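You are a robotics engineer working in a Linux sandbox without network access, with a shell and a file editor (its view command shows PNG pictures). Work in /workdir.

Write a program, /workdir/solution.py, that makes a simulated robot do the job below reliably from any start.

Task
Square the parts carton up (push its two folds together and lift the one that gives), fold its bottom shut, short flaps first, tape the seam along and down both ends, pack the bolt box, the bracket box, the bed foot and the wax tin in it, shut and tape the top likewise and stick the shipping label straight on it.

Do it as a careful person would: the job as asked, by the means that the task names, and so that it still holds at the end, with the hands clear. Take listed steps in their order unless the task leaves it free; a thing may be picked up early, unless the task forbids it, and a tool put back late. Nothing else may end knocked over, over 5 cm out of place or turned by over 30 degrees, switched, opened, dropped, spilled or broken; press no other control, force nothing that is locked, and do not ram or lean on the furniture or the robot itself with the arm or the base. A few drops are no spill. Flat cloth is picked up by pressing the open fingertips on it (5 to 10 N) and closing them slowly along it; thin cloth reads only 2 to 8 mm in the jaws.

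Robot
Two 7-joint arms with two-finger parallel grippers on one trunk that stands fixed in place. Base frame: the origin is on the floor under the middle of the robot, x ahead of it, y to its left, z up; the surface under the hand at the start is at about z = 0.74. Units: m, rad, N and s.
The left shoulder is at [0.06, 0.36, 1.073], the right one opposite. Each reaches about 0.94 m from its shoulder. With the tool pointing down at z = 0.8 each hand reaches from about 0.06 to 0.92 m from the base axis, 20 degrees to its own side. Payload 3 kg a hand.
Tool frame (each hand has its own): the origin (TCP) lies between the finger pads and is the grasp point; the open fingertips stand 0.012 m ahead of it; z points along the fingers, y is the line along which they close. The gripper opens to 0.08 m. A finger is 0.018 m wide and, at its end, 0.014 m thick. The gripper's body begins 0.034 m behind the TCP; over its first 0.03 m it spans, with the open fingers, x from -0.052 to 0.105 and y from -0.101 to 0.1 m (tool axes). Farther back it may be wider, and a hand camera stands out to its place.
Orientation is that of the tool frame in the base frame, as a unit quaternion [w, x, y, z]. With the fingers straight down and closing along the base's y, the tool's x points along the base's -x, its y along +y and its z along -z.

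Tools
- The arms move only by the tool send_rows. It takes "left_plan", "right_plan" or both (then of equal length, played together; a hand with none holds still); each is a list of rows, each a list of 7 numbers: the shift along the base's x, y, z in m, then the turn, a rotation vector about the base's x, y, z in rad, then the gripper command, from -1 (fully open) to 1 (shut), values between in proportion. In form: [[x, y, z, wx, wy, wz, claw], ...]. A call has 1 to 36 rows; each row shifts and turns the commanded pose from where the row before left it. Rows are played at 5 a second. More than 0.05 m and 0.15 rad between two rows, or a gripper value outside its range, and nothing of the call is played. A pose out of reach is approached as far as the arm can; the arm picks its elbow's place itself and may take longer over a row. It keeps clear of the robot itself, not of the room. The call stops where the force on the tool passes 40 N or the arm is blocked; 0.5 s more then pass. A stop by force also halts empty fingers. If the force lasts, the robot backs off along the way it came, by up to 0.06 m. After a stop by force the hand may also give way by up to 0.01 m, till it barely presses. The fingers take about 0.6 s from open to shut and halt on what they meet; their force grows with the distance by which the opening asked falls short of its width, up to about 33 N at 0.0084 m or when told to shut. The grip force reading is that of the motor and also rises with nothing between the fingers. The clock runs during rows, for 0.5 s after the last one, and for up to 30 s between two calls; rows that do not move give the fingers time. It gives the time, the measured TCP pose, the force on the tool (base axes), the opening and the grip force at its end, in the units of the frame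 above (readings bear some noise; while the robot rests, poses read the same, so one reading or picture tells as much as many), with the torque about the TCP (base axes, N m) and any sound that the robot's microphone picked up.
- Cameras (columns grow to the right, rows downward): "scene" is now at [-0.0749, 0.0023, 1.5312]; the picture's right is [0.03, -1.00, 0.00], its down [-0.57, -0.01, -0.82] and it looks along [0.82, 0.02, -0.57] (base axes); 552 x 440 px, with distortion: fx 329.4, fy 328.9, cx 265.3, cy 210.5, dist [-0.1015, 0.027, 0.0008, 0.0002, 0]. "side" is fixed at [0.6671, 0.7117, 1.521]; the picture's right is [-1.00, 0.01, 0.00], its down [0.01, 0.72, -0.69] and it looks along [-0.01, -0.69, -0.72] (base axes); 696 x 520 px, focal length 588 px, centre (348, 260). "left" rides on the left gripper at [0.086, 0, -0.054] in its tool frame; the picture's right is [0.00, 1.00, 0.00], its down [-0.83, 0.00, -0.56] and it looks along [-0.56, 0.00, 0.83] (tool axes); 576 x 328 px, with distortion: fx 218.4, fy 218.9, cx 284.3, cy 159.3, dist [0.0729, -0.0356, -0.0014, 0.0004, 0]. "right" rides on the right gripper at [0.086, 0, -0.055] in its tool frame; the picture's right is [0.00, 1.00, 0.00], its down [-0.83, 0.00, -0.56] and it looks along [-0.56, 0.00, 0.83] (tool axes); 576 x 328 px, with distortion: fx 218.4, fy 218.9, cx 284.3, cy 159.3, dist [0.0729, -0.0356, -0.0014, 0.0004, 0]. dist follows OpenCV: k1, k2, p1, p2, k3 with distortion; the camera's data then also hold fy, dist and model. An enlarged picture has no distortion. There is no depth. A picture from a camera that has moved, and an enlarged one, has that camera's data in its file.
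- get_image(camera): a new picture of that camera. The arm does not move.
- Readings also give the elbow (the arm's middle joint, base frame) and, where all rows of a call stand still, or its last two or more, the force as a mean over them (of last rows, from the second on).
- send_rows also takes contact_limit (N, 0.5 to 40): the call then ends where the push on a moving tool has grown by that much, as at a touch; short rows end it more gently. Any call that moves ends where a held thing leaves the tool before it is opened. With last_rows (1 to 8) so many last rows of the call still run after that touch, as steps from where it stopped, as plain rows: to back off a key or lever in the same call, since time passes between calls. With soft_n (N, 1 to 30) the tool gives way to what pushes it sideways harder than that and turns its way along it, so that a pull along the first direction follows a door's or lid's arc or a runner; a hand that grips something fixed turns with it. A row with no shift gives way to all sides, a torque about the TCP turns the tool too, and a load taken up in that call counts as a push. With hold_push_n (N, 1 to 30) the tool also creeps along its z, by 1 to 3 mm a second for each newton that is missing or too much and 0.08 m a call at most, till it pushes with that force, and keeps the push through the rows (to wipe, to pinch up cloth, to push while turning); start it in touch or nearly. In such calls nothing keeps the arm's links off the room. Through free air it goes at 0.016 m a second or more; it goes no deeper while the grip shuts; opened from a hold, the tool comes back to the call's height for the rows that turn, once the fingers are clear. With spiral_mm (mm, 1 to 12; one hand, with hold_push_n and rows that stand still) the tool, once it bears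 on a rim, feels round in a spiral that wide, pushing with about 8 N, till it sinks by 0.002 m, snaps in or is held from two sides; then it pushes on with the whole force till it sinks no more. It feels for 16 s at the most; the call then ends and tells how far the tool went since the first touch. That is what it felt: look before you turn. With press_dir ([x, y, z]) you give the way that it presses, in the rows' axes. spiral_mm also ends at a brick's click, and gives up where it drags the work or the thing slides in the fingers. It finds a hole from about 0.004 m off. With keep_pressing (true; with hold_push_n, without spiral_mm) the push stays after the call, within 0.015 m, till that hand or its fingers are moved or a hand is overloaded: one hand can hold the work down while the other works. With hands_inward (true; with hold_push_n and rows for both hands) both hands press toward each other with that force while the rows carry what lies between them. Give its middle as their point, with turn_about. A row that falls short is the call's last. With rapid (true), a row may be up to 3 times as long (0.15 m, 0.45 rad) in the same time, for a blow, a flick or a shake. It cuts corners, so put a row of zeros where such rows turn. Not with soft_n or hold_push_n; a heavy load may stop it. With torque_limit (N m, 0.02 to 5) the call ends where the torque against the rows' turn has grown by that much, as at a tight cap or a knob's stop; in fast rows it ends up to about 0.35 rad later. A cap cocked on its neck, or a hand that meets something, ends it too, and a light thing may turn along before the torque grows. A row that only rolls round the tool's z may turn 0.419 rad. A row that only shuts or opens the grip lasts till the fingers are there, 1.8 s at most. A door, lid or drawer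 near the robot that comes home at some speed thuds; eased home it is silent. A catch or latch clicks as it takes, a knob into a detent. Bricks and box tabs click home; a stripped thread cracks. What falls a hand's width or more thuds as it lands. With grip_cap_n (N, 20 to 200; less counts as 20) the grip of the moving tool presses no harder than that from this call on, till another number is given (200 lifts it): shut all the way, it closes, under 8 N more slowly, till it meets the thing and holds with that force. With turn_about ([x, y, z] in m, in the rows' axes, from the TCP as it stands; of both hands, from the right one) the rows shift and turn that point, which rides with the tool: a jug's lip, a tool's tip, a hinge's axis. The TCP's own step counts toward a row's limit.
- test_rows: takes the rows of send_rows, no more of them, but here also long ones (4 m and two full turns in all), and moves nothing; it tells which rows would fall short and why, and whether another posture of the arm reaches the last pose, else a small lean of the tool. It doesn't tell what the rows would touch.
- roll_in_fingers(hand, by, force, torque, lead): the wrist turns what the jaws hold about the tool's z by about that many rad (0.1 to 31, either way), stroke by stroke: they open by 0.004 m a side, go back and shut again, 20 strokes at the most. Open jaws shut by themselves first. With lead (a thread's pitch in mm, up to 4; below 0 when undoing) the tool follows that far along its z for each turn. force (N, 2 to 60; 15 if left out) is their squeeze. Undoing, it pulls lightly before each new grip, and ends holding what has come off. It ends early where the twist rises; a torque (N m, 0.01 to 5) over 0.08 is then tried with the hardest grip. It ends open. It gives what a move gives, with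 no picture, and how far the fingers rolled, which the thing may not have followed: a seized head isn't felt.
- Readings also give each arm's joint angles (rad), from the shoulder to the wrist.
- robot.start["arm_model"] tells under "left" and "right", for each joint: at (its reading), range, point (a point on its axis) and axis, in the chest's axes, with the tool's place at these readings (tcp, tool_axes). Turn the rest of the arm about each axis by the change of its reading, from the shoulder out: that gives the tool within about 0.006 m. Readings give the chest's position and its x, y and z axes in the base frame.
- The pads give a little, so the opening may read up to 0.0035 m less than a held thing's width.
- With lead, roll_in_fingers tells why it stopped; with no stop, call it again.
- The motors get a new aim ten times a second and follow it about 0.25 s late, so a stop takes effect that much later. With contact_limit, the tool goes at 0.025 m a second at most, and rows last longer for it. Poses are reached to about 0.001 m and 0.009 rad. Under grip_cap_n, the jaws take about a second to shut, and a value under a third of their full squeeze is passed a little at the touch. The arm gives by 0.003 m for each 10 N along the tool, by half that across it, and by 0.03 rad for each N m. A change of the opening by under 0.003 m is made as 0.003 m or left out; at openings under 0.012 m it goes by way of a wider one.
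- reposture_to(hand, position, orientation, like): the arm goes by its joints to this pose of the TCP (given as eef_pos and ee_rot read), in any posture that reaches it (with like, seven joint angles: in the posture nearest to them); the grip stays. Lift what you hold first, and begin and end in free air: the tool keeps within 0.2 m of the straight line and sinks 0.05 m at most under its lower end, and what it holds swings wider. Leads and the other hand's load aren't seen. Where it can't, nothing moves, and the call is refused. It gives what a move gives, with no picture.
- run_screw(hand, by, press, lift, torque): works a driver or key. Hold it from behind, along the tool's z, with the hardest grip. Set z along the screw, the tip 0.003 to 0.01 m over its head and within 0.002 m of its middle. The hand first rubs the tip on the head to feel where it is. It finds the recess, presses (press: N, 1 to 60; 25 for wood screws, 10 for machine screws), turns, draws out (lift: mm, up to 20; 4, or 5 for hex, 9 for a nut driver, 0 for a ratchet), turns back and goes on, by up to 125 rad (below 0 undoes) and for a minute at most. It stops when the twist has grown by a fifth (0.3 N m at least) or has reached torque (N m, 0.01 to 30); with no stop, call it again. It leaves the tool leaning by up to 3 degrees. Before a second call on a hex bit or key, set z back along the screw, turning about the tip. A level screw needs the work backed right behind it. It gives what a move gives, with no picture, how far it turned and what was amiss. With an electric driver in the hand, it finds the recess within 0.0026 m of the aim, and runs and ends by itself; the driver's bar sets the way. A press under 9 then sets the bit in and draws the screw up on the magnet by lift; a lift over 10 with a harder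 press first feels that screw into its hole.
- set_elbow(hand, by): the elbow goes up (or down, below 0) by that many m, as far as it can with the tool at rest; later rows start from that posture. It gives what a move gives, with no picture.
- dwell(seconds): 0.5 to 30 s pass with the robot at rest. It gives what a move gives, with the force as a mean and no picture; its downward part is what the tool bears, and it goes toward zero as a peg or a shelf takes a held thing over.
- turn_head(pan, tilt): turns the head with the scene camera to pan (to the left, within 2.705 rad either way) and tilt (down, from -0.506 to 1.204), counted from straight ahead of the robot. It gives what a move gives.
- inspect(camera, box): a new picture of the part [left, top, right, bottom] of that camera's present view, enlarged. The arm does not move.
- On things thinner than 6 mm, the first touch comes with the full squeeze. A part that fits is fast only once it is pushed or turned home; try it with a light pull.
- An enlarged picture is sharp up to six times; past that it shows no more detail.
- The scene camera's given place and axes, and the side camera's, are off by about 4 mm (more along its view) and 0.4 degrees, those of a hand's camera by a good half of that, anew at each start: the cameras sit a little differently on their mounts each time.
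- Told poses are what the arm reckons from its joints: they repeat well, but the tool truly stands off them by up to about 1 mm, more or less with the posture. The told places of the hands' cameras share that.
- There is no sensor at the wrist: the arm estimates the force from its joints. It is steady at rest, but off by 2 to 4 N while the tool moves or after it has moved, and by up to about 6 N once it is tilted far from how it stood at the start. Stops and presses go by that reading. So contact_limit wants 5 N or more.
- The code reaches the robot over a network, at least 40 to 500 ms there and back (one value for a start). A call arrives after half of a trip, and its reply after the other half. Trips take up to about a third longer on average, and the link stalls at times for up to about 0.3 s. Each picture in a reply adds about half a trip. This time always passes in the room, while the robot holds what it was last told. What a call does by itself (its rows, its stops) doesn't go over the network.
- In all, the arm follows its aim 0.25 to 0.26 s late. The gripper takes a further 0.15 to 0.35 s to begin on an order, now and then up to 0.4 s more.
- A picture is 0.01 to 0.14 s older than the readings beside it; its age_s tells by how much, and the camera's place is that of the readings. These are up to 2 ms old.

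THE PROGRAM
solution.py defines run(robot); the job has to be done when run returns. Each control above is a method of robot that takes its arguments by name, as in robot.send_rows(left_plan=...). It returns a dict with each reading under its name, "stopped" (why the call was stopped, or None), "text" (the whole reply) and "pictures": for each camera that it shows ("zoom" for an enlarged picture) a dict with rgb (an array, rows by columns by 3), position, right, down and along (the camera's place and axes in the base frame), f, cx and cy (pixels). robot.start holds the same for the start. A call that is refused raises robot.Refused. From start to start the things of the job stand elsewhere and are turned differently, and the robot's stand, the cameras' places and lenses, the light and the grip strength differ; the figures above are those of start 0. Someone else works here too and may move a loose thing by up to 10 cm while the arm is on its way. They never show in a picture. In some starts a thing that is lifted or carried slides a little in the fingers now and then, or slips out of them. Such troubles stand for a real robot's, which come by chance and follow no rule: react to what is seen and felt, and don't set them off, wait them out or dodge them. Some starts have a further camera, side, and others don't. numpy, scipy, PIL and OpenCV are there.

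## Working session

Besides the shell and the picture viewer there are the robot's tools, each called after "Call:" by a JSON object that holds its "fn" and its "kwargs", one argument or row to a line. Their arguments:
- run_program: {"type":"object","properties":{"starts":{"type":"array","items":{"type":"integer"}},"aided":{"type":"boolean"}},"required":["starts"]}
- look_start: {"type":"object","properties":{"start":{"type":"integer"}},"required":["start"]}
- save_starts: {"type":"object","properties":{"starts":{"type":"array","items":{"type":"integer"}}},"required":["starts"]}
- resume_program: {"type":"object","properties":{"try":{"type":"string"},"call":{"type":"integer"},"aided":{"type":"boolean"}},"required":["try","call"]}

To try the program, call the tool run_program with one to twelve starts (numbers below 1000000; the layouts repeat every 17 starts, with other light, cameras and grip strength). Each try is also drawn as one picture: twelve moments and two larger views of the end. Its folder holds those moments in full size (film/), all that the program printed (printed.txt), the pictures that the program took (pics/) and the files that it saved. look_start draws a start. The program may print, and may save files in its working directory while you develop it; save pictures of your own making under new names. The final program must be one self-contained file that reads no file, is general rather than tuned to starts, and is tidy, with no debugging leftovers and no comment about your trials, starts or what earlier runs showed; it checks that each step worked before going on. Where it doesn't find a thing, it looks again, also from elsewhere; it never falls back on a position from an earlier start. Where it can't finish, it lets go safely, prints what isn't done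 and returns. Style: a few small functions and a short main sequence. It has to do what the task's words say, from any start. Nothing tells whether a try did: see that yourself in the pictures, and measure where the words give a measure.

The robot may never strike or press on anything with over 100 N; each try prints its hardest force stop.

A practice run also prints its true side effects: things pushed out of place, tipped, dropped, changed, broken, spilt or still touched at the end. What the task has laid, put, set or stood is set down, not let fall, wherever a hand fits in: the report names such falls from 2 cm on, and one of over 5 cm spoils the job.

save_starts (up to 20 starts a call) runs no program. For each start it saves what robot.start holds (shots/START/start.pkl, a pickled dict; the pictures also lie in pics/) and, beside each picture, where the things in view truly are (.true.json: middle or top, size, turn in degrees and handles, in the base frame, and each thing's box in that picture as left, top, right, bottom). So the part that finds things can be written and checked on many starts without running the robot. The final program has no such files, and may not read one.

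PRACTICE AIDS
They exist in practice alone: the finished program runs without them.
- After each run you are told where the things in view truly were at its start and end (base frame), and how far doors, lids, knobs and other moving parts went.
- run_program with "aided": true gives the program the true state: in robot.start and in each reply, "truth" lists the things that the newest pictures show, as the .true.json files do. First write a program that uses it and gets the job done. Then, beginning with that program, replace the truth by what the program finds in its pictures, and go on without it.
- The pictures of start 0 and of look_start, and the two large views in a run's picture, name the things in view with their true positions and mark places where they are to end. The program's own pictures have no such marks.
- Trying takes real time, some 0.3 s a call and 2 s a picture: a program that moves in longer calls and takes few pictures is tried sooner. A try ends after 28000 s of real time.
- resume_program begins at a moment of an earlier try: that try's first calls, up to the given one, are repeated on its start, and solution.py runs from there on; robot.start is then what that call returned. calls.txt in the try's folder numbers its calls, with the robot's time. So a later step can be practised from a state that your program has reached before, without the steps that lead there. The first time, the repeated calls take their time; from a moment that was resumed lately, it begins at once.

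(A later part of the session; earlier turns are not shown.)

View /workdir/runs/064_start62/film.png

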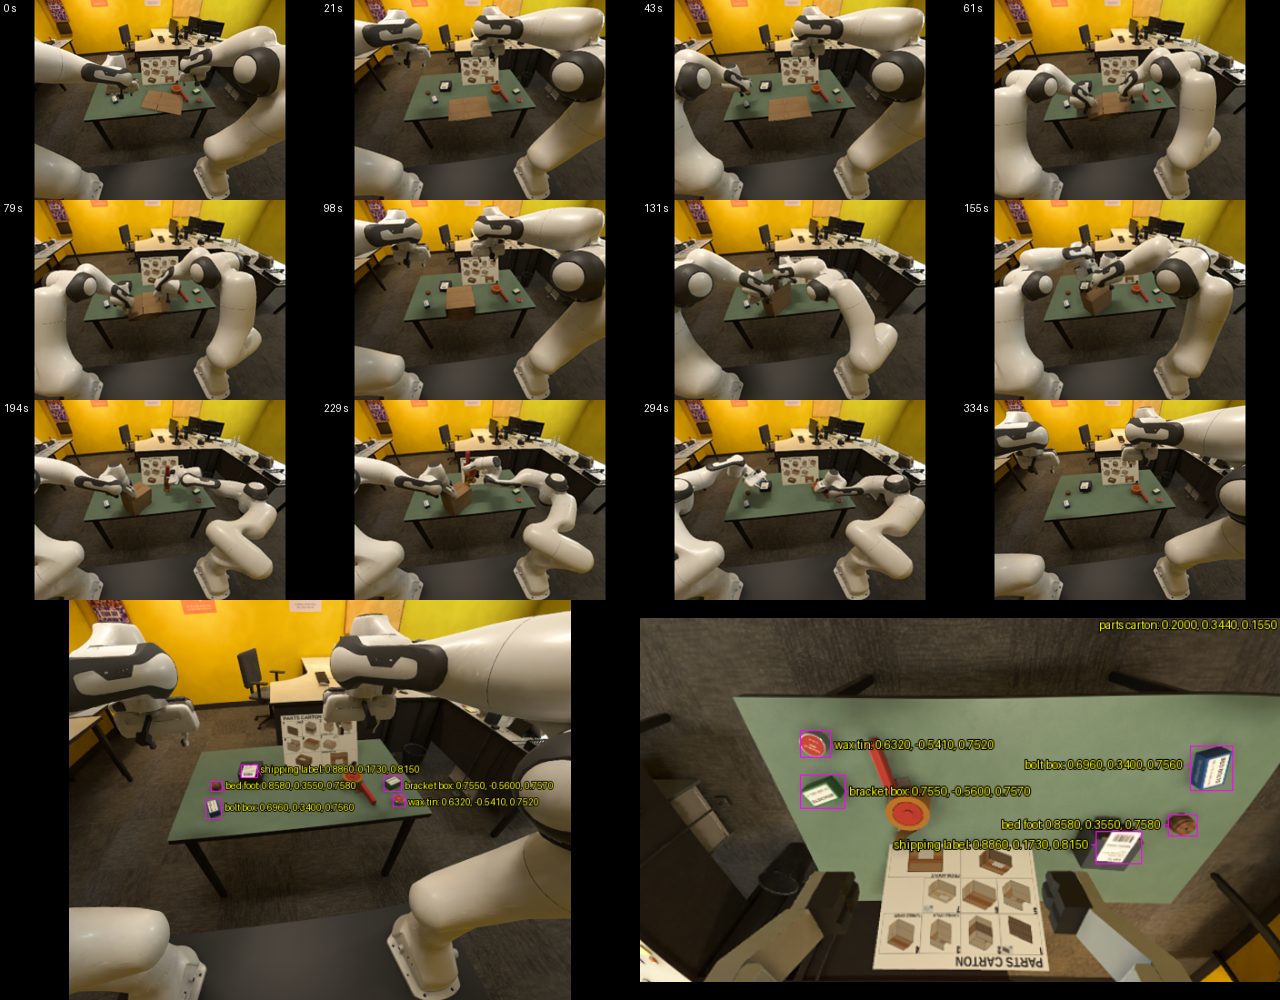

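```bash
cd /workdir; grep -h -E 'lay_gun_down/gr' runs/06[24]*/log.txt | sed 's/.* e//; s/ g.*//' | tr '\n' ' '; echo; grep -h 'felt wall' runs/06[24]*/log.txt | awk '{printf "%s ", $3}'; echo; sed -n 84,100p runs/064_start62/calls.txt;  sed 's/  */ /g' runs/064_start58/log.txt | sed -n 85,118p | cut -c1-150
```

```text
-2,1,-1 -1,-1,0 1,1,-0 0,-0,1 1,2,-0 -0,1,0 -1,1,1 1,1,-2 -1,1,-0 -1,0,1 0,-2,-1 -1,-2,1 -1,-2,1 1,1,1 -1,-2,1 1,2,0 1,-0,0 1,-2,-1 -1,-0,-0 -0,1,-1 -3,-0,-1 -2,2,0 -0,-2,-1 -0,-1,1 -1,0,1 -2,-1,1 2,-1,0 -2,2,1 2,1,-1 1,-1,-0 2,-1,-1 -0,0,0 0,1,-0 0,-2,0 1,-0,-0 2,-0,-2 4,-0,-2 -0,1,1 2,-2,-0 0,-0,-1 3,0,-1 3,-1,-1 1,-0,-0 1,1,1 2,0,0 1,1,-0 1,-1,-1 0,6,-1 -1,-1,0 0,-3,1 -1,2,-0 2,-1,0 0,-1,-0 1,-2,0 0,-1,0 -2,0,1 2,2,0 1,2,1 2,0,-0 1,2,-1 2,1,-0 -1,0,-1 1,1,0 2,0,-1 0,0,1 3,-2,1 -1,1,1 1,1,-0 0,-1,0 -1,-0,0 1,1,0 2,-0,-0 0,-0,-2 -1,1,0 -1,-0,1 -1,-1,0 -0,4,0 1,0,2 -2,1,-1 -1,1,-1 1,-2,1 -2,-2,-1 -1,1,-1 -3,-1,0 -3,-1,-1 1,0,-1 3,1,1 0,-3,-1 1,0,5 -0,3,1 3,5,1 -3,-1,0 -2,-1,1 -0,4,-0 -2,-2,0 0,1,1 1,-3,1 0,1,-1 0,-1,0 
0.6 -1.1 -2.4 -1.5 -0.2 -1.3 -1.4 0.3 -2.1 -0.0 -1.8 -1.3 -2.3 0.0 -1.2 -3.1 -1.2 -2.2 -4.3 -0.4 -1.8 0.7 -2.6 0.7 -2.6 -1.9 -3.8 1.3 -5.9 -5.8 -5.4 0.7 -1.3 2.2 -1.8 -3.0 -2.2 0.4 -1.3 2.5 2.4 3.5 -3.3 2.9 -1.0 -0.2 -1.7 -0.5 -2.6 -0.7 -2.4 -1.3 -4.4 -7.0 -3.3 -1.8 -7.0 -6.2 -2.0 -7.0 -0.6 -1.2 0.9 -2.6 0.1 -5.2 -3.1 -2.2 -2.9 -5.8 -5.9 -4.0 -5.2 -1.6 -1.0 1.4 -2.1 -2.5 -1.8 -3.2 15.1 -5.0 -3.1 -2.2 -5.8 -2.6 -3.7 -0.2 -2.8 -0.8 0.9 -4.0 -3.9 -2.5 -1.1 
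84 196.5 s get_image
85 200.1 s send_rows
86 201.8 s dwell
87 202.2 s get_image
88 204.0 s send_rows
89 205.2 s send_rows
90 206.3 s send_rows
91 208.8 s send_rows
92 211.4 s send_rows
93 213.2 s set_elbow
94 215.6 s send_rows
95 217.4 s set_elbow
96 220.1 s send_rows
97 221.5 s set_elbow
98 223.2 s dwell
99 223.6 s get_image
100 225.1 s send_rows
.293.4 #135 hold_shut/pr l F-2,3,17 e0,-0,7 g80.0
.294.2 #136 hold_shut/pr l F-4,5,26 e0,-0,11 g80.0
298.9 #139 L20 tape* x0.651 y0.082 ya-46 DN lo90 sh92 sk-3
 near red tape gun moved 3,-1,0 e2.0,0.5,-0.2
.303.4 #141 grip_handle/gr r F1,1,4 e-0,-0,0 g21.8
304.8 #143 L21 tape* x0.652 y0.082 ya-46 DN lo90 sh92 sk-3
 hold al0.0 ac-1.6 up-1.0 sag0.0 true al-1.8 y0.3 sag0.1 gap 21.8 m0.99
312.6 #146 L22 tape* x0.652 y0.082 ya-46 DN lo90 sh92 sk-3 | red tape gun 0.769,-0.244,0.952 y-24 t90
 hold al-0.7 ac-1.6 up-1.0 sag1.6 true al-1.6 y0.2 sag0.2 gap 21.8 m0.99
317.3 #149 L23 tape* x0.652 y0.082 ya-46 DN lo90 sh92 sk-3 | red tape gun 0.851,-0.132,0.914 y136 t89
 hold al-0.3 ac-1.6 up-1.0 sag1.9 true al-1.5 y-0.0 sag0.2 gap 21.8 m0.99
.319.9 #151 lay_tape/pr r F6,-2,-1 e1,-2,1 g22.0
.320.8 #152 lay_tape/pr r F7,-4,0 e2,-3,1 g22.0
 felt wall -0.6
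.323.0 #153 lay_tape r F5,0,-1 e1,-2,-0 g22.2
336.1 #161 L24 tape* x0.652 y0.082 ya-46 DN lo90 sh92 sk-3 | red tape gun 0.761,-0.038,1.076 y165 t88
 hold al-0.1 ac-1.6 up-1.0 sag1.6 true al-1.5 y0.9 sag0.2 gap 21.8 m0.99
.337.4 #162 lay_tape/pr r F2,3,7 e-2,1,4 g21.8
.338.2 #163 lay_tape/pr r F2,3,11 e-1,0,5 g21.8
.340.3 #164 lay_tape r F3,2,10 e-2,0,5 g21.8
.349.0 #167 lay_tape/pr l F-4,-2,27 e0,-0,8 g50.3
.349.8 #168 lay_tape/pr l F-4,-2,35 e0,-0,11 g50.3
.353.1 #169 lay_tape r F1,4,7 e-3,1,3 g21.8
! STOP lay_tape 993 call 170 stopped in row 5 (left hand): the force on the tool passed its limit at 40 N (the readings are from after the stop); the 
.357.0 #171 back_off/gr l F-2,-4,3 e1,-0,12 g69.9
.358.6 #172 back_off l F-5,-3,2 e1,0,10 g69.9
360.1 #174 L25 tape* x0.652 y0.082 ya-46 DN lo90 sh92 sk-3 | red tape gun 0.599,0.130,1.071 y159 t89
 hold al-0.4 ac-1.6 up-1.0 sag1.6 true al-1.9 y1.2 sag0.2 gap 21.8 m0.99
.376.9 #180 lay_gun_down/gr r F1,2,2 e1,-2,1 g59.9
! SNAG Snag stopped in row 5 (left hand): the force on the tool passed its limit at 40 N (the readings are from after the stop); the commanded pose is
.381.8 #182 back_off/gr l F-3,-2,2 e1,0,11 g80.0
.383.4 #183 back_off l F-3,-4,1 e2,1,12 g80.0
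.385.1 #184 back_off/gr r F2,2,2 e0,-1,2 g80.0
.392.6 #186 home/tr l F1,1,-1 e2,1,12 g80.0
```

```bash
cd /workdir; sed 's/  */ /g' runs/064_start64/log.txt | sed -n '140,180p;325,360p' | cut -c1-150
```

```text
 hold al-2.0 ac3.8 up0.4 sag2.1 true al-2.3 y-0.1 sag0.3 gap 22.0 m0.99
.420.3 #211 lay_tape/pr r F2,1,-7 e0,-1,-0 g22.0
.421.2 #212 lay_tape/pr r F3,0,-6 e0,-1,-0 g22.0
.422.0 #213 lay_tape/pr r F5,-3,-4 e1,-3,-0 g22.0
.422.8 #214 lay_tape/pr r F6,-3,-4 e1,-4,-1 g22.0
 felt wall -0.8
.424.9 #215 lay_tape r F4,-1,-5 e1,-3,-0 g22.0
.435.1 #220 lay_tape r F2,0,-6 e0,-2,-1 g22.0
437.6 #223 L31 tape* x0.644 y0.043 ya-56 DN lo90 sh92 sk-2 | red tape gun 0.734,-0.100,1.074 y154 t88
 hold al-1.9 ac3.8 up0.4 sag1.2 true al-2.7 y-0.4 sag-0.1 gap 22.0 m0.99
.438.7 #224 lay_tape/pr r F1,-1,6 e-1,-3,4 g22.0
.439.5 #225 lay_tape/pr r F2,-1,9 e-0,-3,5 g22.0
.441.5 #226 lay_tape r F4,-1,10 e-0,-4,6 g22.0
.449.3 #229 lay_tape/pr l F-3,2,26 e0,1,8 g49.6
.450.1 #230 lay_tape/pr l F-2,2,33 e1,1,11 g49.6
.453.3 #231 lay_tape r F4,-2,8 e-0,-4,5 g22.0
.462.2 #233 lay_tape r F4,-1,0 e-0,-3,-0 g22.0
.463.0 #234 lay_tape/pr r F0,6,-5 e-2,-2,0 g22.0
.463.8 #235 lay_tape/pr r F-4,11,-4 e-4,-0,0 g22.0
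.464.6 #236 lay_tape/pr r F-4,12,-2 e-5,1,1 g22.0
.465.4 #237 lay_tape/pr r F-2,8,-7 e-5,0,1 g22.0
.466.2 #238 lay_tape/pr r F-5,9,-3 e-5,1,1 g22.0
 felt wall 0.9
.468.4 #239 lay_tape r F-3,7,-3 e-4,0,1 g22.0
.471.4 #240 lay_tape r F-7,13,8 e-7,3,7 g22.3
.472.6 #241 lay_tape r F2,-1,-4 e1,-3,1 g22.0
.475.4 #242 back_off/gr l F-1,-1,2 e2,-1,12 g69.8
478.4 #245 L32 tape* x0.643 y0.040 ya-58 DN lo90 sh92 sk-2 | red tape gun 0.556,0.167,1.012 y-62 t88
 hold al-1.8 ac3.8 up0.4 sag0.9 true al-2.7 y-1.6 sag-0.7 gap 22.0 m0.99
.495.1 #251 lay_gun_down/gr r F1,0,0 e1,-3,1 g59.8
.497.3 #252 lay_gun_down r F2,-1,-1 e1,-3,1 g59.8
510.5 #257 L33 tape x0.643 y0.040 ya-58 DN lo90 sh95 sk-2
 saw DN lo70 sh159 e-0,-4,0.0
 seam 46 51 53 56 56 49 49 49 48 47
! drag_shut x0.643 y0.036 ya-58 DN lo70 sh159 sk0 x0.660 y0.040 ya-45 UP lo-65 sh-42 sk0
.520.7 #259 drag_shut/bo l F0,-5,5 e-0,-0,2 g79.7 r F-2,3,4 e-1,1,3 g80.0
527.3 #263 L34 tape x0.658 y0.046 ya-47 DN lo90 sh95 sk-2
 saw DN lo52 sh115 e0,-4,-0.6
 seam 48 52 55 56 56 51 51 50 49 46
 saw DN lo90 sh95 e-1,-4,-0.2
 seam 49 51 55 56 56 52 51 50 49 47
 hold al-0.7 ac4.1 up0.4 sag2.8 true al-0.3 y-0.5 sag-0.4 gap 22.0 m0.97
.934.9 #456 lay_tape/pr r F6,-2,-3 e1,0,0 g22.0
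.935.7 #457 lay_tape/pr r F7,-4,-4 e2,-2,-0 g22.0
.936.5 #458 lay_tape/pr r F10,-6,-3 e3,-3,-1 g22.0
 felt wall -2.5
.938.7 #459 lay_tape r F8,-4,-7 e2,-3,-2 g22.0
.941.2 #460 lay_tape r F4,3,-7 e-0,0,-0 g22.0
.945.3 #462 lay_tape r F2,0,-6 e-0,1,-0 g22.0
.949.0 #464 lay_tape r F2,0,-5 e0,0,-1 g22.0
951.7 #467 L67 tape* x0.662 y0.047 ya-46 UP lo90 sh92 sk-2 | red tape gun 0.775,-0.073,1.001 y176 t87
 hold al0.3 ac4.1 up0.4 sag1.4 true al-1.1 y-0.6 sag0.1 gap 22.0 m0.99
.952.9 #468 lay_tape/pr r F2,0,4 e-1,-0,3 g22.0
.953.6 #469 lay_tape/pr r F2,-1,8 e-1,-0,5 g22.0
.955.8 #470 lay_tape r F4,-2,9 e-1,-1,6 g22.0
.963.7 #473 lay_tape/pr l F-1,0,24 e-0,-0,8 g49.9
.964.5 #474 lay_tape/pr l F-2,1,31 e-0,-0,11 g49.9
.967.7 #475 lay_tape r F3,1,3 e-3,-0,4 g22.0
.977.4 #478 lay_tape/pr r F1,0,-6 e0,1,-2 g22.0
.978.2 #479 lay_tape/pr r F-1,4,-6 e-1,1,-2 g22.0
.979.0 #480 lay_tape/pr r F-3,6,-4 e-3,2,-2 g22.0
 felt wall -1.1
.981.2 #481 lay_tape r F-3,6,-2 e-3,3,-0 g22.0
.984.0 #482 lay_tape r F-7,12,3 e-7,7,4 g22.3
! STOP lay_tape 998 call 483 stopped in row 1 (right hand): the force on the tool passed its limit at 40 N (the readings are from after the stop); the
.986.9 #484 back_off/gr l F1,-1,2 e2,-1,11 g69.8
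.988.5 #485 back_off l F1,-1,0 e1,-1,10 g69.8
989.9 #487 L68 tape* x0.663 y0.047 ya-46 UP lo90 sh92 sk-2 | red tape gun 0.555,0.148,0.941 y-45 t90
 hold al-0.9 ac4.1 up0.4 sag0.4 true al-2.0 y-2.5 sag0.7 gap 22.0 m0.99
.993.6 #488 lay_gun_down r F0,2,-5 e1,-1,-0 g22.0
.1007.4 #492 lay_gun_down/gr r F0,0,1 e0,-1,0 g59.8
! SNAG Snag stopped in row 1 (right hand): the force on the tool passed its limit at 40 N (the readings are from after the stop); the commanded pose i
.1011.5 #494 back_off/gr l F1,-1,2 e1,-1,10 g79.7
.1013.3 #495 back_off l F0,-1,1 e1,-1,10 g79.7
.1014.9 #496 back_off/gr r F1,1,-1 e0,-1,0 g80.0
.1022.3 #498 home/tr l F-1,0,0 e0,0,10 g79.7
1029.7 #502 L69 tape x0.663 y0.047 ya-46 UP lo90 sh92 sk-2
```

```bash
cd /workdir; sed 's/  */ /g' runs/064_start58/log.txt | sed -n 118,175p | grep -v '^\.' | cut -c1-150;  sed 's/  */ /g' runs/064_start64/log.txt | sed -n '118,140p;360,368p' | cut -c1-150
```

```text
400.0 #190 L26 tape x0.652 y0.082 ya-46 DN lo90 sh95 sk-3
 saw DN lo146 sh125 e-3,-1,0.4
 seam 39 43 50 52 52 55 56 56 55 56
 saw DN lo90 sh95 e-3,-1,0.0
 seam 38 43 50 52 54 56 56 56 55 56
405.8 #193 L27 tape* x0.652 y0.082 ya-46 DN lo90 sh95 sk-3 | red tape gun 0.766,-0.174,0.769 y10 t0
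 tape_down_ends 39 41 42 38 -1 0 -1 -2
419.1 #201 L28 tape* x0.652 y0.082 ya-46 DN lo90 sh92 sk-3
 near red tape gun moved 3,-1,1 e1.5,-0.0,-0.2
425.2 #205 L29 tape* x0.652 y0.082 ya-46 DN lo90 sh92 sk-3
 hold al0.9 ac-1.6 up-0.7 sag0.0 true al-0.7 y-0.0 sag0.1 gap 21.8 m0.99
432.9 #208 L30 tape* x0.652 y0.082 ya-46 DN lo90 sh92 sk-3 | red tape gun 0.770,-0.246,0.951 y-24 t90
 hold al0.1 ac-1.6 up-0.7 sag1.2 true al-0.8 y-0.2 sag0.0 gap 21.8 m0.99
437.8 #211 L31 tape* x0.652 y0.082 ya-46 DN lo90 sh92 sk-3 | red tape gun 0.854,-0.132,0.914 y136 t89
 hold al0.7 ac-1.6 up-0.7 sag1.1 true al-1.2 y0.0 sag0.3 gap 21.8 m0.99
 felt wall -1.2
457.4 #224 L32 tape* x0.652 y0.082 ya-46 DN lo90 sh92 sk-3 | red tape gun 0.764,-0.039,1.075 y150 t89
 hold al0.2 ac-1.6 up-0.7 sag1.2 true al-1.0 y0.3 sag0.4 gap 21.8 m0.99
 felt wall 0.9
499.0 #245 L33 tape* x0.660 y0.088 ya-42 DN lo90 sh92 sk-3 | red tape gun 0.539,0.191,1.010 y-50 t89
 hold al0.4 ac-1.6 up-0.7 sag0.6 true al-0.8 y0.5 sag-0.1 gap 21.8 m0.99
532.7 #257 L34 tape x0.660 y0.088 ya-42 DN lo90 sh95 sk-3
 saw DN lo90 sh95 e-2,-2,-1.6
 seam 39 41 49 52 55 56 56 56 58 55
 saw DN lo90 sh95 e-2,-2,-1.6
 seam 39 41 49 52 55 56 56 56 58 55
538.6 #260 L35 tape* x0.660 y0.088 ya-42 DN lo90 sh95 sk-3 | red tape gun 0.763,-0.174,0.769 y10 t0
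 tape_down_ends 40 40 41 38 78 71 70 72
542.6 #263 L36 turn x0.660 y0.088 ya-42 DN lo90 sh95 sk-3
 saw DN lo90 sh95 e-2,-2,-2.0
 seam 41 44 50 51 53 55 58 56 57 55
571.7 #273 L37 turn x0.666 y0.075 ya0 UP lo1 sh0 sk-3
 saw DN lo90 sh95 e-4,-1,1.2
 seam 3 1 3 1 -1 2 -5 0 0 0
 saw UP lo3 sh4 e-4,-1,1.2
.340.4 #172 lay_tape r F-8,13,2 e-7,7,5 g22.0
.344.3 #174 back_off/gr l F1,0,2 e3,-0,11 g69.8
347.3 #177 L24 tape* x0.643 y0.044 ya-56 DN lo90 sh92 sk-2 | red tape gun 0.550,0.168,1.011 y-62 t87
 hold al-1.7 ac4.4 up0.9 sag2.7 true al-1.9 y-0.5 sag0.1 gap 22.0 m0.99
.364.6 #183 lay_gun_down/gr r F-1,-1,1 e0,1,1 g59.8
380.2 #189 L25 tape x0.643 y0.044 ya-56 DN lo90 sh95 sk-2
 saw DN lo72 sh111 e1,-4,-0.5
 seam 45 50 54 54 56 50 49 50 50 47
 saw DN lo90 sh95 e-0,-3,0.0
 seam 45 50 53 54 56 50 49 50 50 48
385.8 #192 L26 tape* x0.643 y0.044 ya-56 DN lo90 sh95 sk-2 | red tape gun 0.765,-0.266,0.769 y10 t0
 tape_down_ends -2 0 0 0 75 72 67 69
.393.6 #196 hold_shut/pr l F-4,2,20 e0,1,8 g79.4
.394.4 #197 hold_shut/pr l F-5,4,27 e1,1,11 g79.4
399.9 #200 L27 tape* x0.644 y0.044 ya-56 DN lo90 sh92 sk-2
 near red tape gun moved 1,8,2 e2.5,5.0,0.5
.404.9 #202 grip_handle/gr r F1,0,-1 e-0,-0,-0 g22.0
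406.3 #204 L28 tape* x0.644 y0.044 ya-56 DN lo90 sh92 sk-2 | red tape gun 0.764,-0.262,0.769 y10 t0
 hold al-0.1 ac3.8 up0.4 sag0.0 true al-3.2 y-0.2 sag-0.1 gap 22.0 m0.99
413.9 #207 L29 tape* x0.644 y0.043 ya-56 DN lo90 sh95 sk-2 | red tape gun 0.770,-0.245,0.953 y-25 t90
 hold al-1.9 ac3.8 up0.4 sag1.8 true al-2.7 y0.6 sag0.1 gap 22.0 m0.99
418.8 #210 L30 tape* x0.644 y0.043 ya-56 DN lo90 sh92 sk-2 | red tape gun 0.806,-0.208,0.913 y126 t89
 hold al-2.0 ac3.8 up0.4 sag2.1 true al-2.3 y-0.1 sag0.3 gap 22.0 m0.99
1029.7 #502 L69 tape x0.663 y0.047 ya-46 UP lo90 sh92 sk-2
 saw UP lo112 sh137 e-1,-2,0.4
 seam 38 46 48 53 55 48 48 47 49 48
 saw UP lo90 sh95 e-1,-2,0.4
 seam 38 46 48 53 55 48 48 47 49 48
1034.8 #505 L70 tape* x0.663 y0.047 ya-46 UP lo90 sh92 sk-2 | red tape gun 0.765,-0.268,0.769 y10 t0
 tape_down_ends 50 35 31 38 69 70 62 29
1038.5 #508 L71 label x0.663 y0.047 ya-46 UP lo90 sh92 sk-2
 saw UP lo90 sh95 e-1,-2,0.0
```

```bash
cd /workdir/dev; wc -l src/*.py; cat src/10_core.py
```

```text
  295 src/10_core.py
  108 src/15_things.py
  247 src/20_vision.py
  200 src/30_carton.py
  170 src/40_tape.py
  162 src/50_pack.py
  106 src/55_fallen.py
   85 src/60_label.py
  361 src/70_job.py
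  174 src/90_dev.py
 1908 total
"""Squares up, tapes, packs, shuts and labels the parts carton.

Lengths are in metres and angles in degrees. Places on a thing are given
"along" and "across" it, heights in the base frame.
"""
from collections import namedtuple
from contextlib import suppress
from dataclasses import dataclass, replace
from functools import partial
from itertools import product
from operator import itemgetter

import cv2
import numpy as np
from scipy.spatial.transform import Rotation

SIDE = {"left": 1, "right": -1}
BOTH = tuple(SIDE)
TABLE = 0.74
OPEN, SHUT = 0.08, 0.0
TIP = (0, 0, 0.012)                      # the fingertips, in the tool frame
X, Y, Z = np.eye(3)

CARD = 0.0035
HALF_L, HALF_W = 0.1118, 0.0768          # the carton's middle to the middle of its walls
WALL, FLAP = 0.101, 0.077
FLAT_L, FLAT_W = 0.185, 0.127            # half sizes of the flat carton
UPSIDE_DOWN = TABLE + WALL + FLAP        # height of the upper creases, standing on open flaps
UPRIGHT = TABLE + WALL + CARD            # the same, standing on the shut bottom
SPREAD = -65                             # how far the long flaps stay spread for packing
CREASE_TIME = 2.0                        # seconds for which a crease is held bent


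class Snag(Exception):
    """A move did not go as planned; the step may be tried again."""


class Cramped(Exception):
    """With the carton where it is, no hand gets at a thing or no camera sees it; the argument is its place."""


class Failed(Exception):
    """The job cannot be carried on."""


# ---------------------------------------------------------------- geometry

Pose = namedtuple("Pose", "p R gap", defaults=[None])


def sin(angle):
    return np.sin(np.radians(angle))


def cos(angle):
    return np.cos(np.radians(angle))


def wrap(angle, period=360):
    return (angle + period / 2) % period - period / 2


def spin(axis, angle):
    return Rotation.from_rotvec(axis * np.radians(angle)).as_matrix()


def tool(yaw=0, pitch=0, roll=0):
    """The fingers' orientation: down at zero, closing along y, the camera toward the robot."""
    return spin(Z, yaw) @ spin(Y, pitch) @ spin(X, roll) @ np.diag([-1.0, 1, -1])


def at(point, R, local=TIP, gap=None):
    """The pose that brings the tool's own point `local` to `point`."""
    return Pose(np.asarray(point, float) - R @ local, R, gap)


def shifted(pose, shift, gap=None):
    return Pose(pose.p + shift, pose.R, pose.gap if gap is None else gap)


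@dataclass
class Place:
    """Where a thing stands on the table."""
    x: float
    y: float
    yaw: float = 0.0

    def point(self, along=0.0, across=0.0, z=TABLE):
        return np.array([self.x, self.y, z]) + spin(Z, self.yaw) @ [along, across, 0]

    def points(self, local):
        """Points given in the thing's own frame, with heights over the table."""
        return self.point() + local @ spin(Z, self.yaw).T

    def toward(self, goal, share):
        x, y, yaw = (a + (b - a) * share for a, b in ((self.x, goal.x), (self.y, goal.y), (self.yaw, goal.yaw)))
        return replace(self, x=x, y=y, yaw=yaw)

    def distance(self, other):
        return np.hypot(self.x - other.x, self.y - other.y)

    def near(self, other, distance, angle=360, period=180):
        return self.distance(other) < distance and abs(wrap(self.yaw - other.yaw, period)) < angle

    def facing(self, yaw):
        """The same place for a thing whose ends are alike, its yaw within 90 of `yaw`."""
        return replace(self, yaw=yaw + wrap(self.yaw - yaw, 180))


def carried(pose, start, goal):
    """The pose that goes along with a thing that is moved from `start` to `goal`."""
    turn = spin(Z, goal.yaw - start.yaw)
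    return Pose(goal.point() + turn @ (pose.p - start.point()), turn @ pose.R, pose.gap)


@dataclass
class Lying(Place):
    """The carton on its side. Its short walls lie flat at 0 and stand square at 90."""
    opening: float = 0.0

    def flat(self):
        """Where its middle would be if it fell flat."""
        return Place(*self.point(-HALF_W * (1 - cos(self.opening)))[:2], self.yaw)


@dataclass
class Carton(Place):
    """The standing carton. Its upper flaps stand up at 0 and lie shut at 90."""
    rim: float = UPRIGHT
    long_flaps: float = 0.0
    short_flaps: float = 0.0
    skew: float = 0.0


SPOT = Place(0.66, 0.04, -45)            # where, and at which heading, the carton is worked on


# ---------------------------------------------------------------- the arms

SHOULDER = {hand: np.array([0.06, side * 0.36, 1.073]) for hand, side in SIDE.items()}
HOME = {hand: Pose(np.array([0.58, SPOT.y + side * 0.22, 1.21]), tool(), OPEN)
        for hand, side in SIDE.items()}
HOME_JOINTS = {"left": [0.09, -0.1, 0.1, 1.83, 0, 1.41, 0.18],
               "right": [0.16, -0.04, 0.17, 1.76, 0, 1.42, 0.33]}


def wrist_yaw(hand, R):
    """The tool's yaw, counted within the range through which that wrist can turn."""
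    _, _, z, w = Rotation.from_matrix(R @ tool()).as_quat()
    middle = -65 * SIDE[hand]
    return middle + wrap(np.degrees(2 * np.arctan2(z, w)) - middle)


def wrist(hand, pose):
    """Where the wrist's centre comes to lie."""
    joint = pose.p - 0.207 * pose.R[:, 2]
    toward = pose.R[:, :2] @ pose.R[:, :2].T @ (SHOULDER[hand] - joint)
    return joint + 0.088 * toward / np.linalg.norm(toward)


def reach_left(hand, pose):
    return 0.715 - np.linalg.norm(wrist(hand, pose) - SHOULDER[hand])


def claw(gap):
    return float(1 - 2 * gap / OPEN)


class Rig:
    """The two arms, moved through absolute poses."""

    def __init__(self, robot):
        self.robot = robot
        self.state = robot.start
        self.aim = {hand: self.pose(hand)._replace(gap=OPEN) for hand in SIDE}

    def pose(self, hand):
        w, x, y, z = self.state[hand + "_ee_rot"]
        return Pose(np.array(self.state[hand + "_eef_pos"]),
                    Rotation.from_quat([x, y, z, w]).as_matrix())

    def gap(self, hand):
        return self.state[hand + "_finger_gap"]

    def settle(self, hands):
        """Takes the measured poses as the commanded ones."""
        for hand in hands:
            self.aim[hand] = self.pose(hand)._replace(gap=self.aim[hand].gap)

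    def move(self, speed=0.048, turn=0.14, rows=1, **paths):
        """Takes the named hands through their poses together, at `speed` m and `turn` rad a row."""
        paths = {hand: [path] if isinstance(path, Pose) else path for hand, path in paths.items()}
        plans = {hand: [] for hand in paths}
        for k in range(max(map(len, paths.values()))):
            steps = {}
            for hand, path in paths.items():
                last, goal = self.aim[hand], path[min(k, len(path) - 1)]
                steps[hand] = np.r_[goal.p - last.p, Rotation.from_matrix(goal.R @ last.R.T).as_rotvec()]
                self.aim[hand] = goal._replace(gap=last.gap if goal.gap is None else goal.gap)
            count = int(np.ceil(max(max(np.linalg.norm(s[:3]) / speed, np.linalg.norm(s[3:]) / turn, rows)
                                    for s in steps.values()) - 1e-6))
            for hand, step in steps.items():
                plans[hand] += [[*(step / count).tolist(), claw(self.aim[hand].gap)]] * count
        for k in range(0, max(map(len, plans.values())), 36):
            self.state = self.robot.send_rows(**{hand + "_plan": plan[k:k + 36] for hand, plan in plans.items()})
            if self.state["stopped"]:
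                self.settle(paths)
                raise Snag(self.state["stopped"])
        if any(np.linalg.norm(self.pose(hand).p - self.aim[hand].p) > 0.025 for hand in paths):
            self.settle(paths)
            raise Snag("a hand fell short of its aim")

    def both(self, path, **pace):
        """Moves both hands through path(side), the side being 1 for the left and -1 for the right."""
        self.move(left=path(1), right=path(-1), **pace)

    def grip(self, hand, gap):
        self.move(rows=4, **{hand: self.aim[hand]._replace(gap=gap)})

    def wait(self, seconds):
        self.state = self.robot.dwell(seconds=seconds)

    def travel(self, clear=1.0, **goals):
        """Goes up to the height `clear`, over, turning the way that the wrist allows, and down."""
        paths = {}
        for hand, goal in goals.items():
            start = self.aim[hand]
            yaws = wrist_yaw(hand, start.R), wrist_yaw(hand, goal.R)
            upright = spin(Z, -yaws[0]) @ start.R
            lean = Rotation.from_matrix(spin(Z, -yaws[1]) @ goal.R @ upright.T).as_rotvec()
            ends = [np.r_[p[:2], max(p[2], clear)] for p in (start.p, goal.p)]
            over = [Pose(ends[0] + (ends[1] - ends[0]) * share,
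                         spin(Z, np.interp(share, (0, 1), yaws))
                         @ Rotation.from_rotvec(lean * share).as_matrix() @ upright,
                         goal.gap if share else None) for share in np.linspace(0, 1, 5)]
            paths[hand] = [shifted(pose, min(reach_left(hand, pose) - spare, 0) * X)
                           for pose, spare in zip(over, (0.025, 0.045, 0.045, 0.045, 0.025))] + [goal]
        self.move(**paths)

    def reposture(self, hand, pose, joints):
        x, y, z, w = Rotation.from_matrix(pose.R).as_quat().tolist()
        self.state = self.robot.reposture_to(hand=hand, position=pose.p.tolist(),
                                             orientation=[w, x, y, z], like=list(joints))
        self.settle([hand])

    def lower_elbow(self, hand, height):
        excess = self.state[hand + "_elbow"][2] - height
        if excess > 0.01:
            self.state = self.robot.set_elbow(hand=hand, by=-float(excess))

    def home(self, hands=BOTH):
        """Brings empty hands to where their cameras overlook the table, the arms unwound."""
        try:
            self.travel(**{hand: HOME[hand] for hand in hands})
        except Snag:
            if self.state["stopped"]:
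                raise
        for hand in hands:
            wound = np.abs(np.subtract(self.state[hand + "_joint angles"], HOME_JOINTS[hand])).max() > 0.7
            if wound or np.linalg.norm(self.pose(hand).p - HOME[hand].p) > 0.02:
                self.reposture(hand, HOME[hand], HOME_JOINTS[hand])

    def holds(self, hand):
        return self.aim[hand].gap == SHUT and self.gap(hand) > 0.002

    def set_down(self, hands, lowest=TABLE, force=6):
        """Lowers the hands till what they hold touches something, but no deeper than to `lowest`."""
        step = float(lowest - min(self.aim[hand].p[2] for hand in hands)) / 12
        self.state = self.robot.send_rows(contact_limit=force, **{
            hand + "_plan": [[0, 0, step, 0, 0, 0, claw(self.aim[hand].gap)]] * 12 for hand in hands})
        self.settle(hands)

    def back_off(self, hands=BOTH):
        """Sets down what the hands hold, lets go and lifts them clear."""
        for hand in hands:
            with suppress(Snag, self.robot.Refused):
                if self.holds(hand):
                    self.set_down([hand])
                self.grip(hand, min(self.gap(hand) + 0.02, OPEN))
                back = shifted(self.aim[hand], -0.015 * self.aim[hand].R[:, 2])
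                self.move(speed=0.02, **{hand: [back, shifted(back, 0.08 * Z)]})

    def pictures(self, cameras):
        return [self.robot.get_image(camera=camera)["pictures"][camera] for camera in cameras]

    def press(self, hand, pose, give, direction=-Z):
        """Takes the hand on from `pose` till the arm gives by `give`; returns how far it went on."""
        depth = give
        for _ in range(8):
            self.move(speed=0.008, **{hand: shifted(pose, depth * direction)})
            missing = give - (self.aim[hand].p - self.pose(hand).p) @ direction
            if abs(missing) < 0.2 * give or depth > 0.024:
                break
            depth += missing
        return depth
```

```bash
cd /workdir/dev; cat src/40_tape.py; cat mk; cat /tmp/w/ed.py
```

```text
# ---------------------------------------------------------------- the tape gun

ROLLER = 0.012                           # its radius


@dataclass
class Hold:
    """How the gun sits in the right hand: its shifts, and how far its head has sagged."""
    along: float = 0.0
    across: float = 0.0
    up: float = 0.0
    sag: float = 0.0


SLID = Hold(along=0.06)                  # allowed for when the gun has slid too far to be measured


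def on_gun(gun, hold=Hold(), up=0.0, back=0.0, gap=None):
    """The right hand on the handle of the lying gun."""
    return at(gun.point(-0.036 - hold.along, -0.018, TABLE + 0.029 + up),
              tool(gun.yaw + 180, 23 + hold.sag), (0, 0, back), gap)


def roller_at(carton, hold, along, z, tilt, across=0.0):
    """The right hand with the gun's roller there and its handle tilted toward the robot."""
    frame = spin(Z, carton.yaw) @ spin(Y, -tilt)
    return Pose(carton.point(along, across, z) + frame @ [0.0325, 0, 0.178 + hold.along],
                frame @ tool(90, hold.sag - 67))


ELBOW_OUT = {"left": [-0.85, 0.6, 1.4, 2.0, -0.7, 0.95, 0.0],
             "right": [-1.0, 1.1, 1.3, 1.9, -1.4, 0.85, -2.4]}


def see_hold(rig, start, **steps):
    """Measures the hold by the dark ring around the gun's hub, which lies right under the hand's camera."""
    rig.wait(0.8)
    picture, hand = Picture(*rig.pictures(["right"])), rig.pose("right")
    lines, angles = picture.near_dark_lines(), np.arange(95, 266, 5)
    ring = np.c_[ROLL.along + 0.0375 * cos(angles), ROLL.across + 0.0375 * sin(angles), TABLE + 0.056 + 0 * angles]

    def score(hold):
        grasp = on_gun(Place(0, 0), hold)
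        points = hand.p + (ring + [0, hold.across, hold.up] - grasp.p) @ grasp.R @ hand.R.T
        return picture.sample(lines, points[None]).mean()

    match, hold = climb(score, start, steps or dict(along=0.003, sag=2), 6)
    return hold if match > 0.78 else SLID


def firm_hold(rig, start, **steps):
    hold = see_hold(rig, start, **steps)
    if hold.along > 0.025 or abs(hold.sag) > 12:
        raise Snag("the gun sits badly in the fingers")
    return hold


def reach_gun(rig, gun):
    rig.reposture("right", on_gun(gun, up=0.2), ELBOW_OUT["right"])
    rig.move(right=on_gun(gun, back=0.07, gap=OPEN))


def grip_handle(rig):
    rig.grip("right", SHUT)
    if not 0.016 < rig.gap("right") < 0.028:
        raise Snag("missed the gun's handle")


def grip_gun(rig, gun):
    rig.move(right=[on_gun(gun, back=0.05), on_gun(gun)], speed=0.015)
    grip_handle(rig)
    return firm_hold(rig, Hold(), along=0.003, across=0.003, up=0.003)


def swing_up(gun, hold):
    """Poses that raise the handle of the lifted gun while its head stays low over the table."""
    flat, raised = on_gun(gun, hold, up=0.045), roller_at(Place(0.76, -0.24, -25), hold, 0, 0.8, 15)
    turn = Rotation.from_matrix(raised.R @ flat.R.T).as_rotvec()
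    return [Pose(flat.p + (raised.p - flat.p) * [share, share, sin(90 * share)],
                 Rotation.from_rotvec(turn * share).as_matrix() @ flat.R) for share in np.linspace(0, 1, 7)]


def lift_gun(rig, gun, hold):
    rig.move(right=swing_up(gun, hold), speed=0.02, turn=0.1)
    return firm_hold(rig, hold)


def on_both_flaps(carton, height, across=0.0):
    return at(carton.point(-0.075, across, carton.rim + height), tool(carton.yaw, -12), gap=OPEN)


def hold_shut(rig, carton):
    rig.reposture("left", on_both_flaps(carton, 0.15), ELBOW_OUT["left"])
    rig.move(left=on_both_flaps(carton, 0.07))
    rig.move(left=on_both_flaps(carton, 0.008), speed=0.014)
    rig.press("left", on_both_flaps(carton, 0.006), 0.011)


def facing_end(carton, side):
    """A hand whose camera sees the end wall on its side."""
    return Pose(carton.point(-side * HALF_L, 0, carton.rim + 0.15) + [-0.02, side * 0.15, 0], tool(-90 * side), OPEN)


def lay_tape(rig, carton, hold):
    """Runs a strip up the far end, along the seam and down the near end, and cuts it.

    The left hand holds the flaps shut ahead of the roller, then steadies the carton from the side.
    The right elbow is kept out to the side, so that the wrist never has to bend backward.
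    """
    def roller(along, height, tilt, across=0.0):
        return roller_at(carton, hold, along, carton.rim + height, tilt, across)

    def feel_end(side, guess, height, tilt):
        """Presses the roller on an end wall; returns where along the carton that wall lies."""
        start = guess + side * (ROLLER + 0.004)
        depth = rig.press("right", roller(start, height, tilt), 0.004, -side * spin(Z, carton.yaw) @ X)
        return start - side * (depth + pressed)

    def on_rim(height, outward=0.0, lean=60):
        return at(carton.point(-0.06, HALF_W - 0.018 + outward, carton.rim + height),
                  tool(carton.yaw + 105, lean), (-0.009, 0, 0.012), gap=0.05)

    length, pressed, down, elbow = 2 * HALF_L + CARD, ROLLER - 0.007, -0.058, carton.rim + 0.2
    rig.lower_elbow("right", elbow)
    rig.move(right=roller(length / 2 + 0.04, down, -50), speed=0.02, turn=0.1)
    hold = firm_hold(rig, hold)
    far = feel_end(1, length / 2, down, -50)
    rig.move(right=roller(far + pressed, -0.002, -50), speed=0.007)
    for step in (far + 0.006, 0.011, -34), (far + 0.001, 0.017, -19), (far - 0.006, 0.017, -3):
        rig.move(right=roller(*step), speed=0.007, turn=0.1)
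        rig.lower_elbow("right", elbow)
    hold = firm_hold(rig, hold)
    top = ROLLER - rig.press("right", roller(far - 0.006, ROLLER, -3), 0.0055)
    rig.move(right=roller(0.04, top, -3), speed=0.01)

    rig.move(left=[on_both_flaps(carton, 0.04), on_both_flaps(carton, 0.05, 0.13), on_rim(0.04, 0.05, 40), on_rim(0.02)])
    rig.lower_elbow("left", carton.rim + 0.25)
    rig.press("left", on_rim(0.003), 0.011)
    near = far - length
    rig.move(right=roller(near + 0.004, top, -3), speed=0.012)
    rig.move(right=[roller(near - 0.012, ROLLER, -3), roller(near - 0.02, ROLLER, 15), roller(near - 0.02, -0.005, 70)],
             speed=0.007)
    wall = feel_end(-1, near, -0.005, 70) - pressed
    rig.move(right=roller(wall, down, 70), speed=0.007)
    rig.move(right=[roller(wall, down, 45), roller(wall - 0.002, down, 25)], turn=0.08)
    rig.move(right=roller(wall - 0.038, down, 20), speed=0.01)


def lay_gun_down(rig, carton, rest, hold):
    """Brings the gun back over the carton and then low over the table."""
    over, beyond = (roller_at(carton, hold, along, carton.rim + 0.045, 15, across)
                    for along, across in ((0.03, -0.08), (0.12, -0.12)))
    rig.move(right=[shifted(rig.aim["right"], (over.p - rig.aim["right"].p) * Z), over], speed=0.03)
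    rig.lower_elbow("right", carton.rim + 0.22)
    rig.move(right=[beyond, *swing_up(rest, hold)[::-1]], speed=0.03, turn=0.1)
    rig.move(right=on_gun(rest, hold), speed=0.008)
    rig.grip("right", 0.06)
    rig.move(right=[on_gun(rest, hold, back=0.07), on_gun(rest, up=0.2)], speed=0.03)


def put_gun_back(rig, carton, rest, hold):
    """Lays the gun down as it now sits in the fingers, and looks anew if that is halted."""
    for _ in range(3):
        with suppress(Snag):
            if rig.holds("right"):
                lay_gun_down(rig, carton, rest, see_hold(rig, hold))
    if rig.holds("right"):
        rig.back_off(["right"])
#!/bin/bash
cd /workdir/dev; cat src/[1-8]*.py src/90_dev.py "$@" > ../solution.py; python3 -m py_compile ../solution.py
def edit(p,*pairs):
    p='/workdir/dev/src/'+p
    s=open(p).read()
    for a,b in pairs:
        assert s.count(a)==1,(p,a,s.count(a))
        s=s.replace(a,b)
    open(p,'w').write(s)
```

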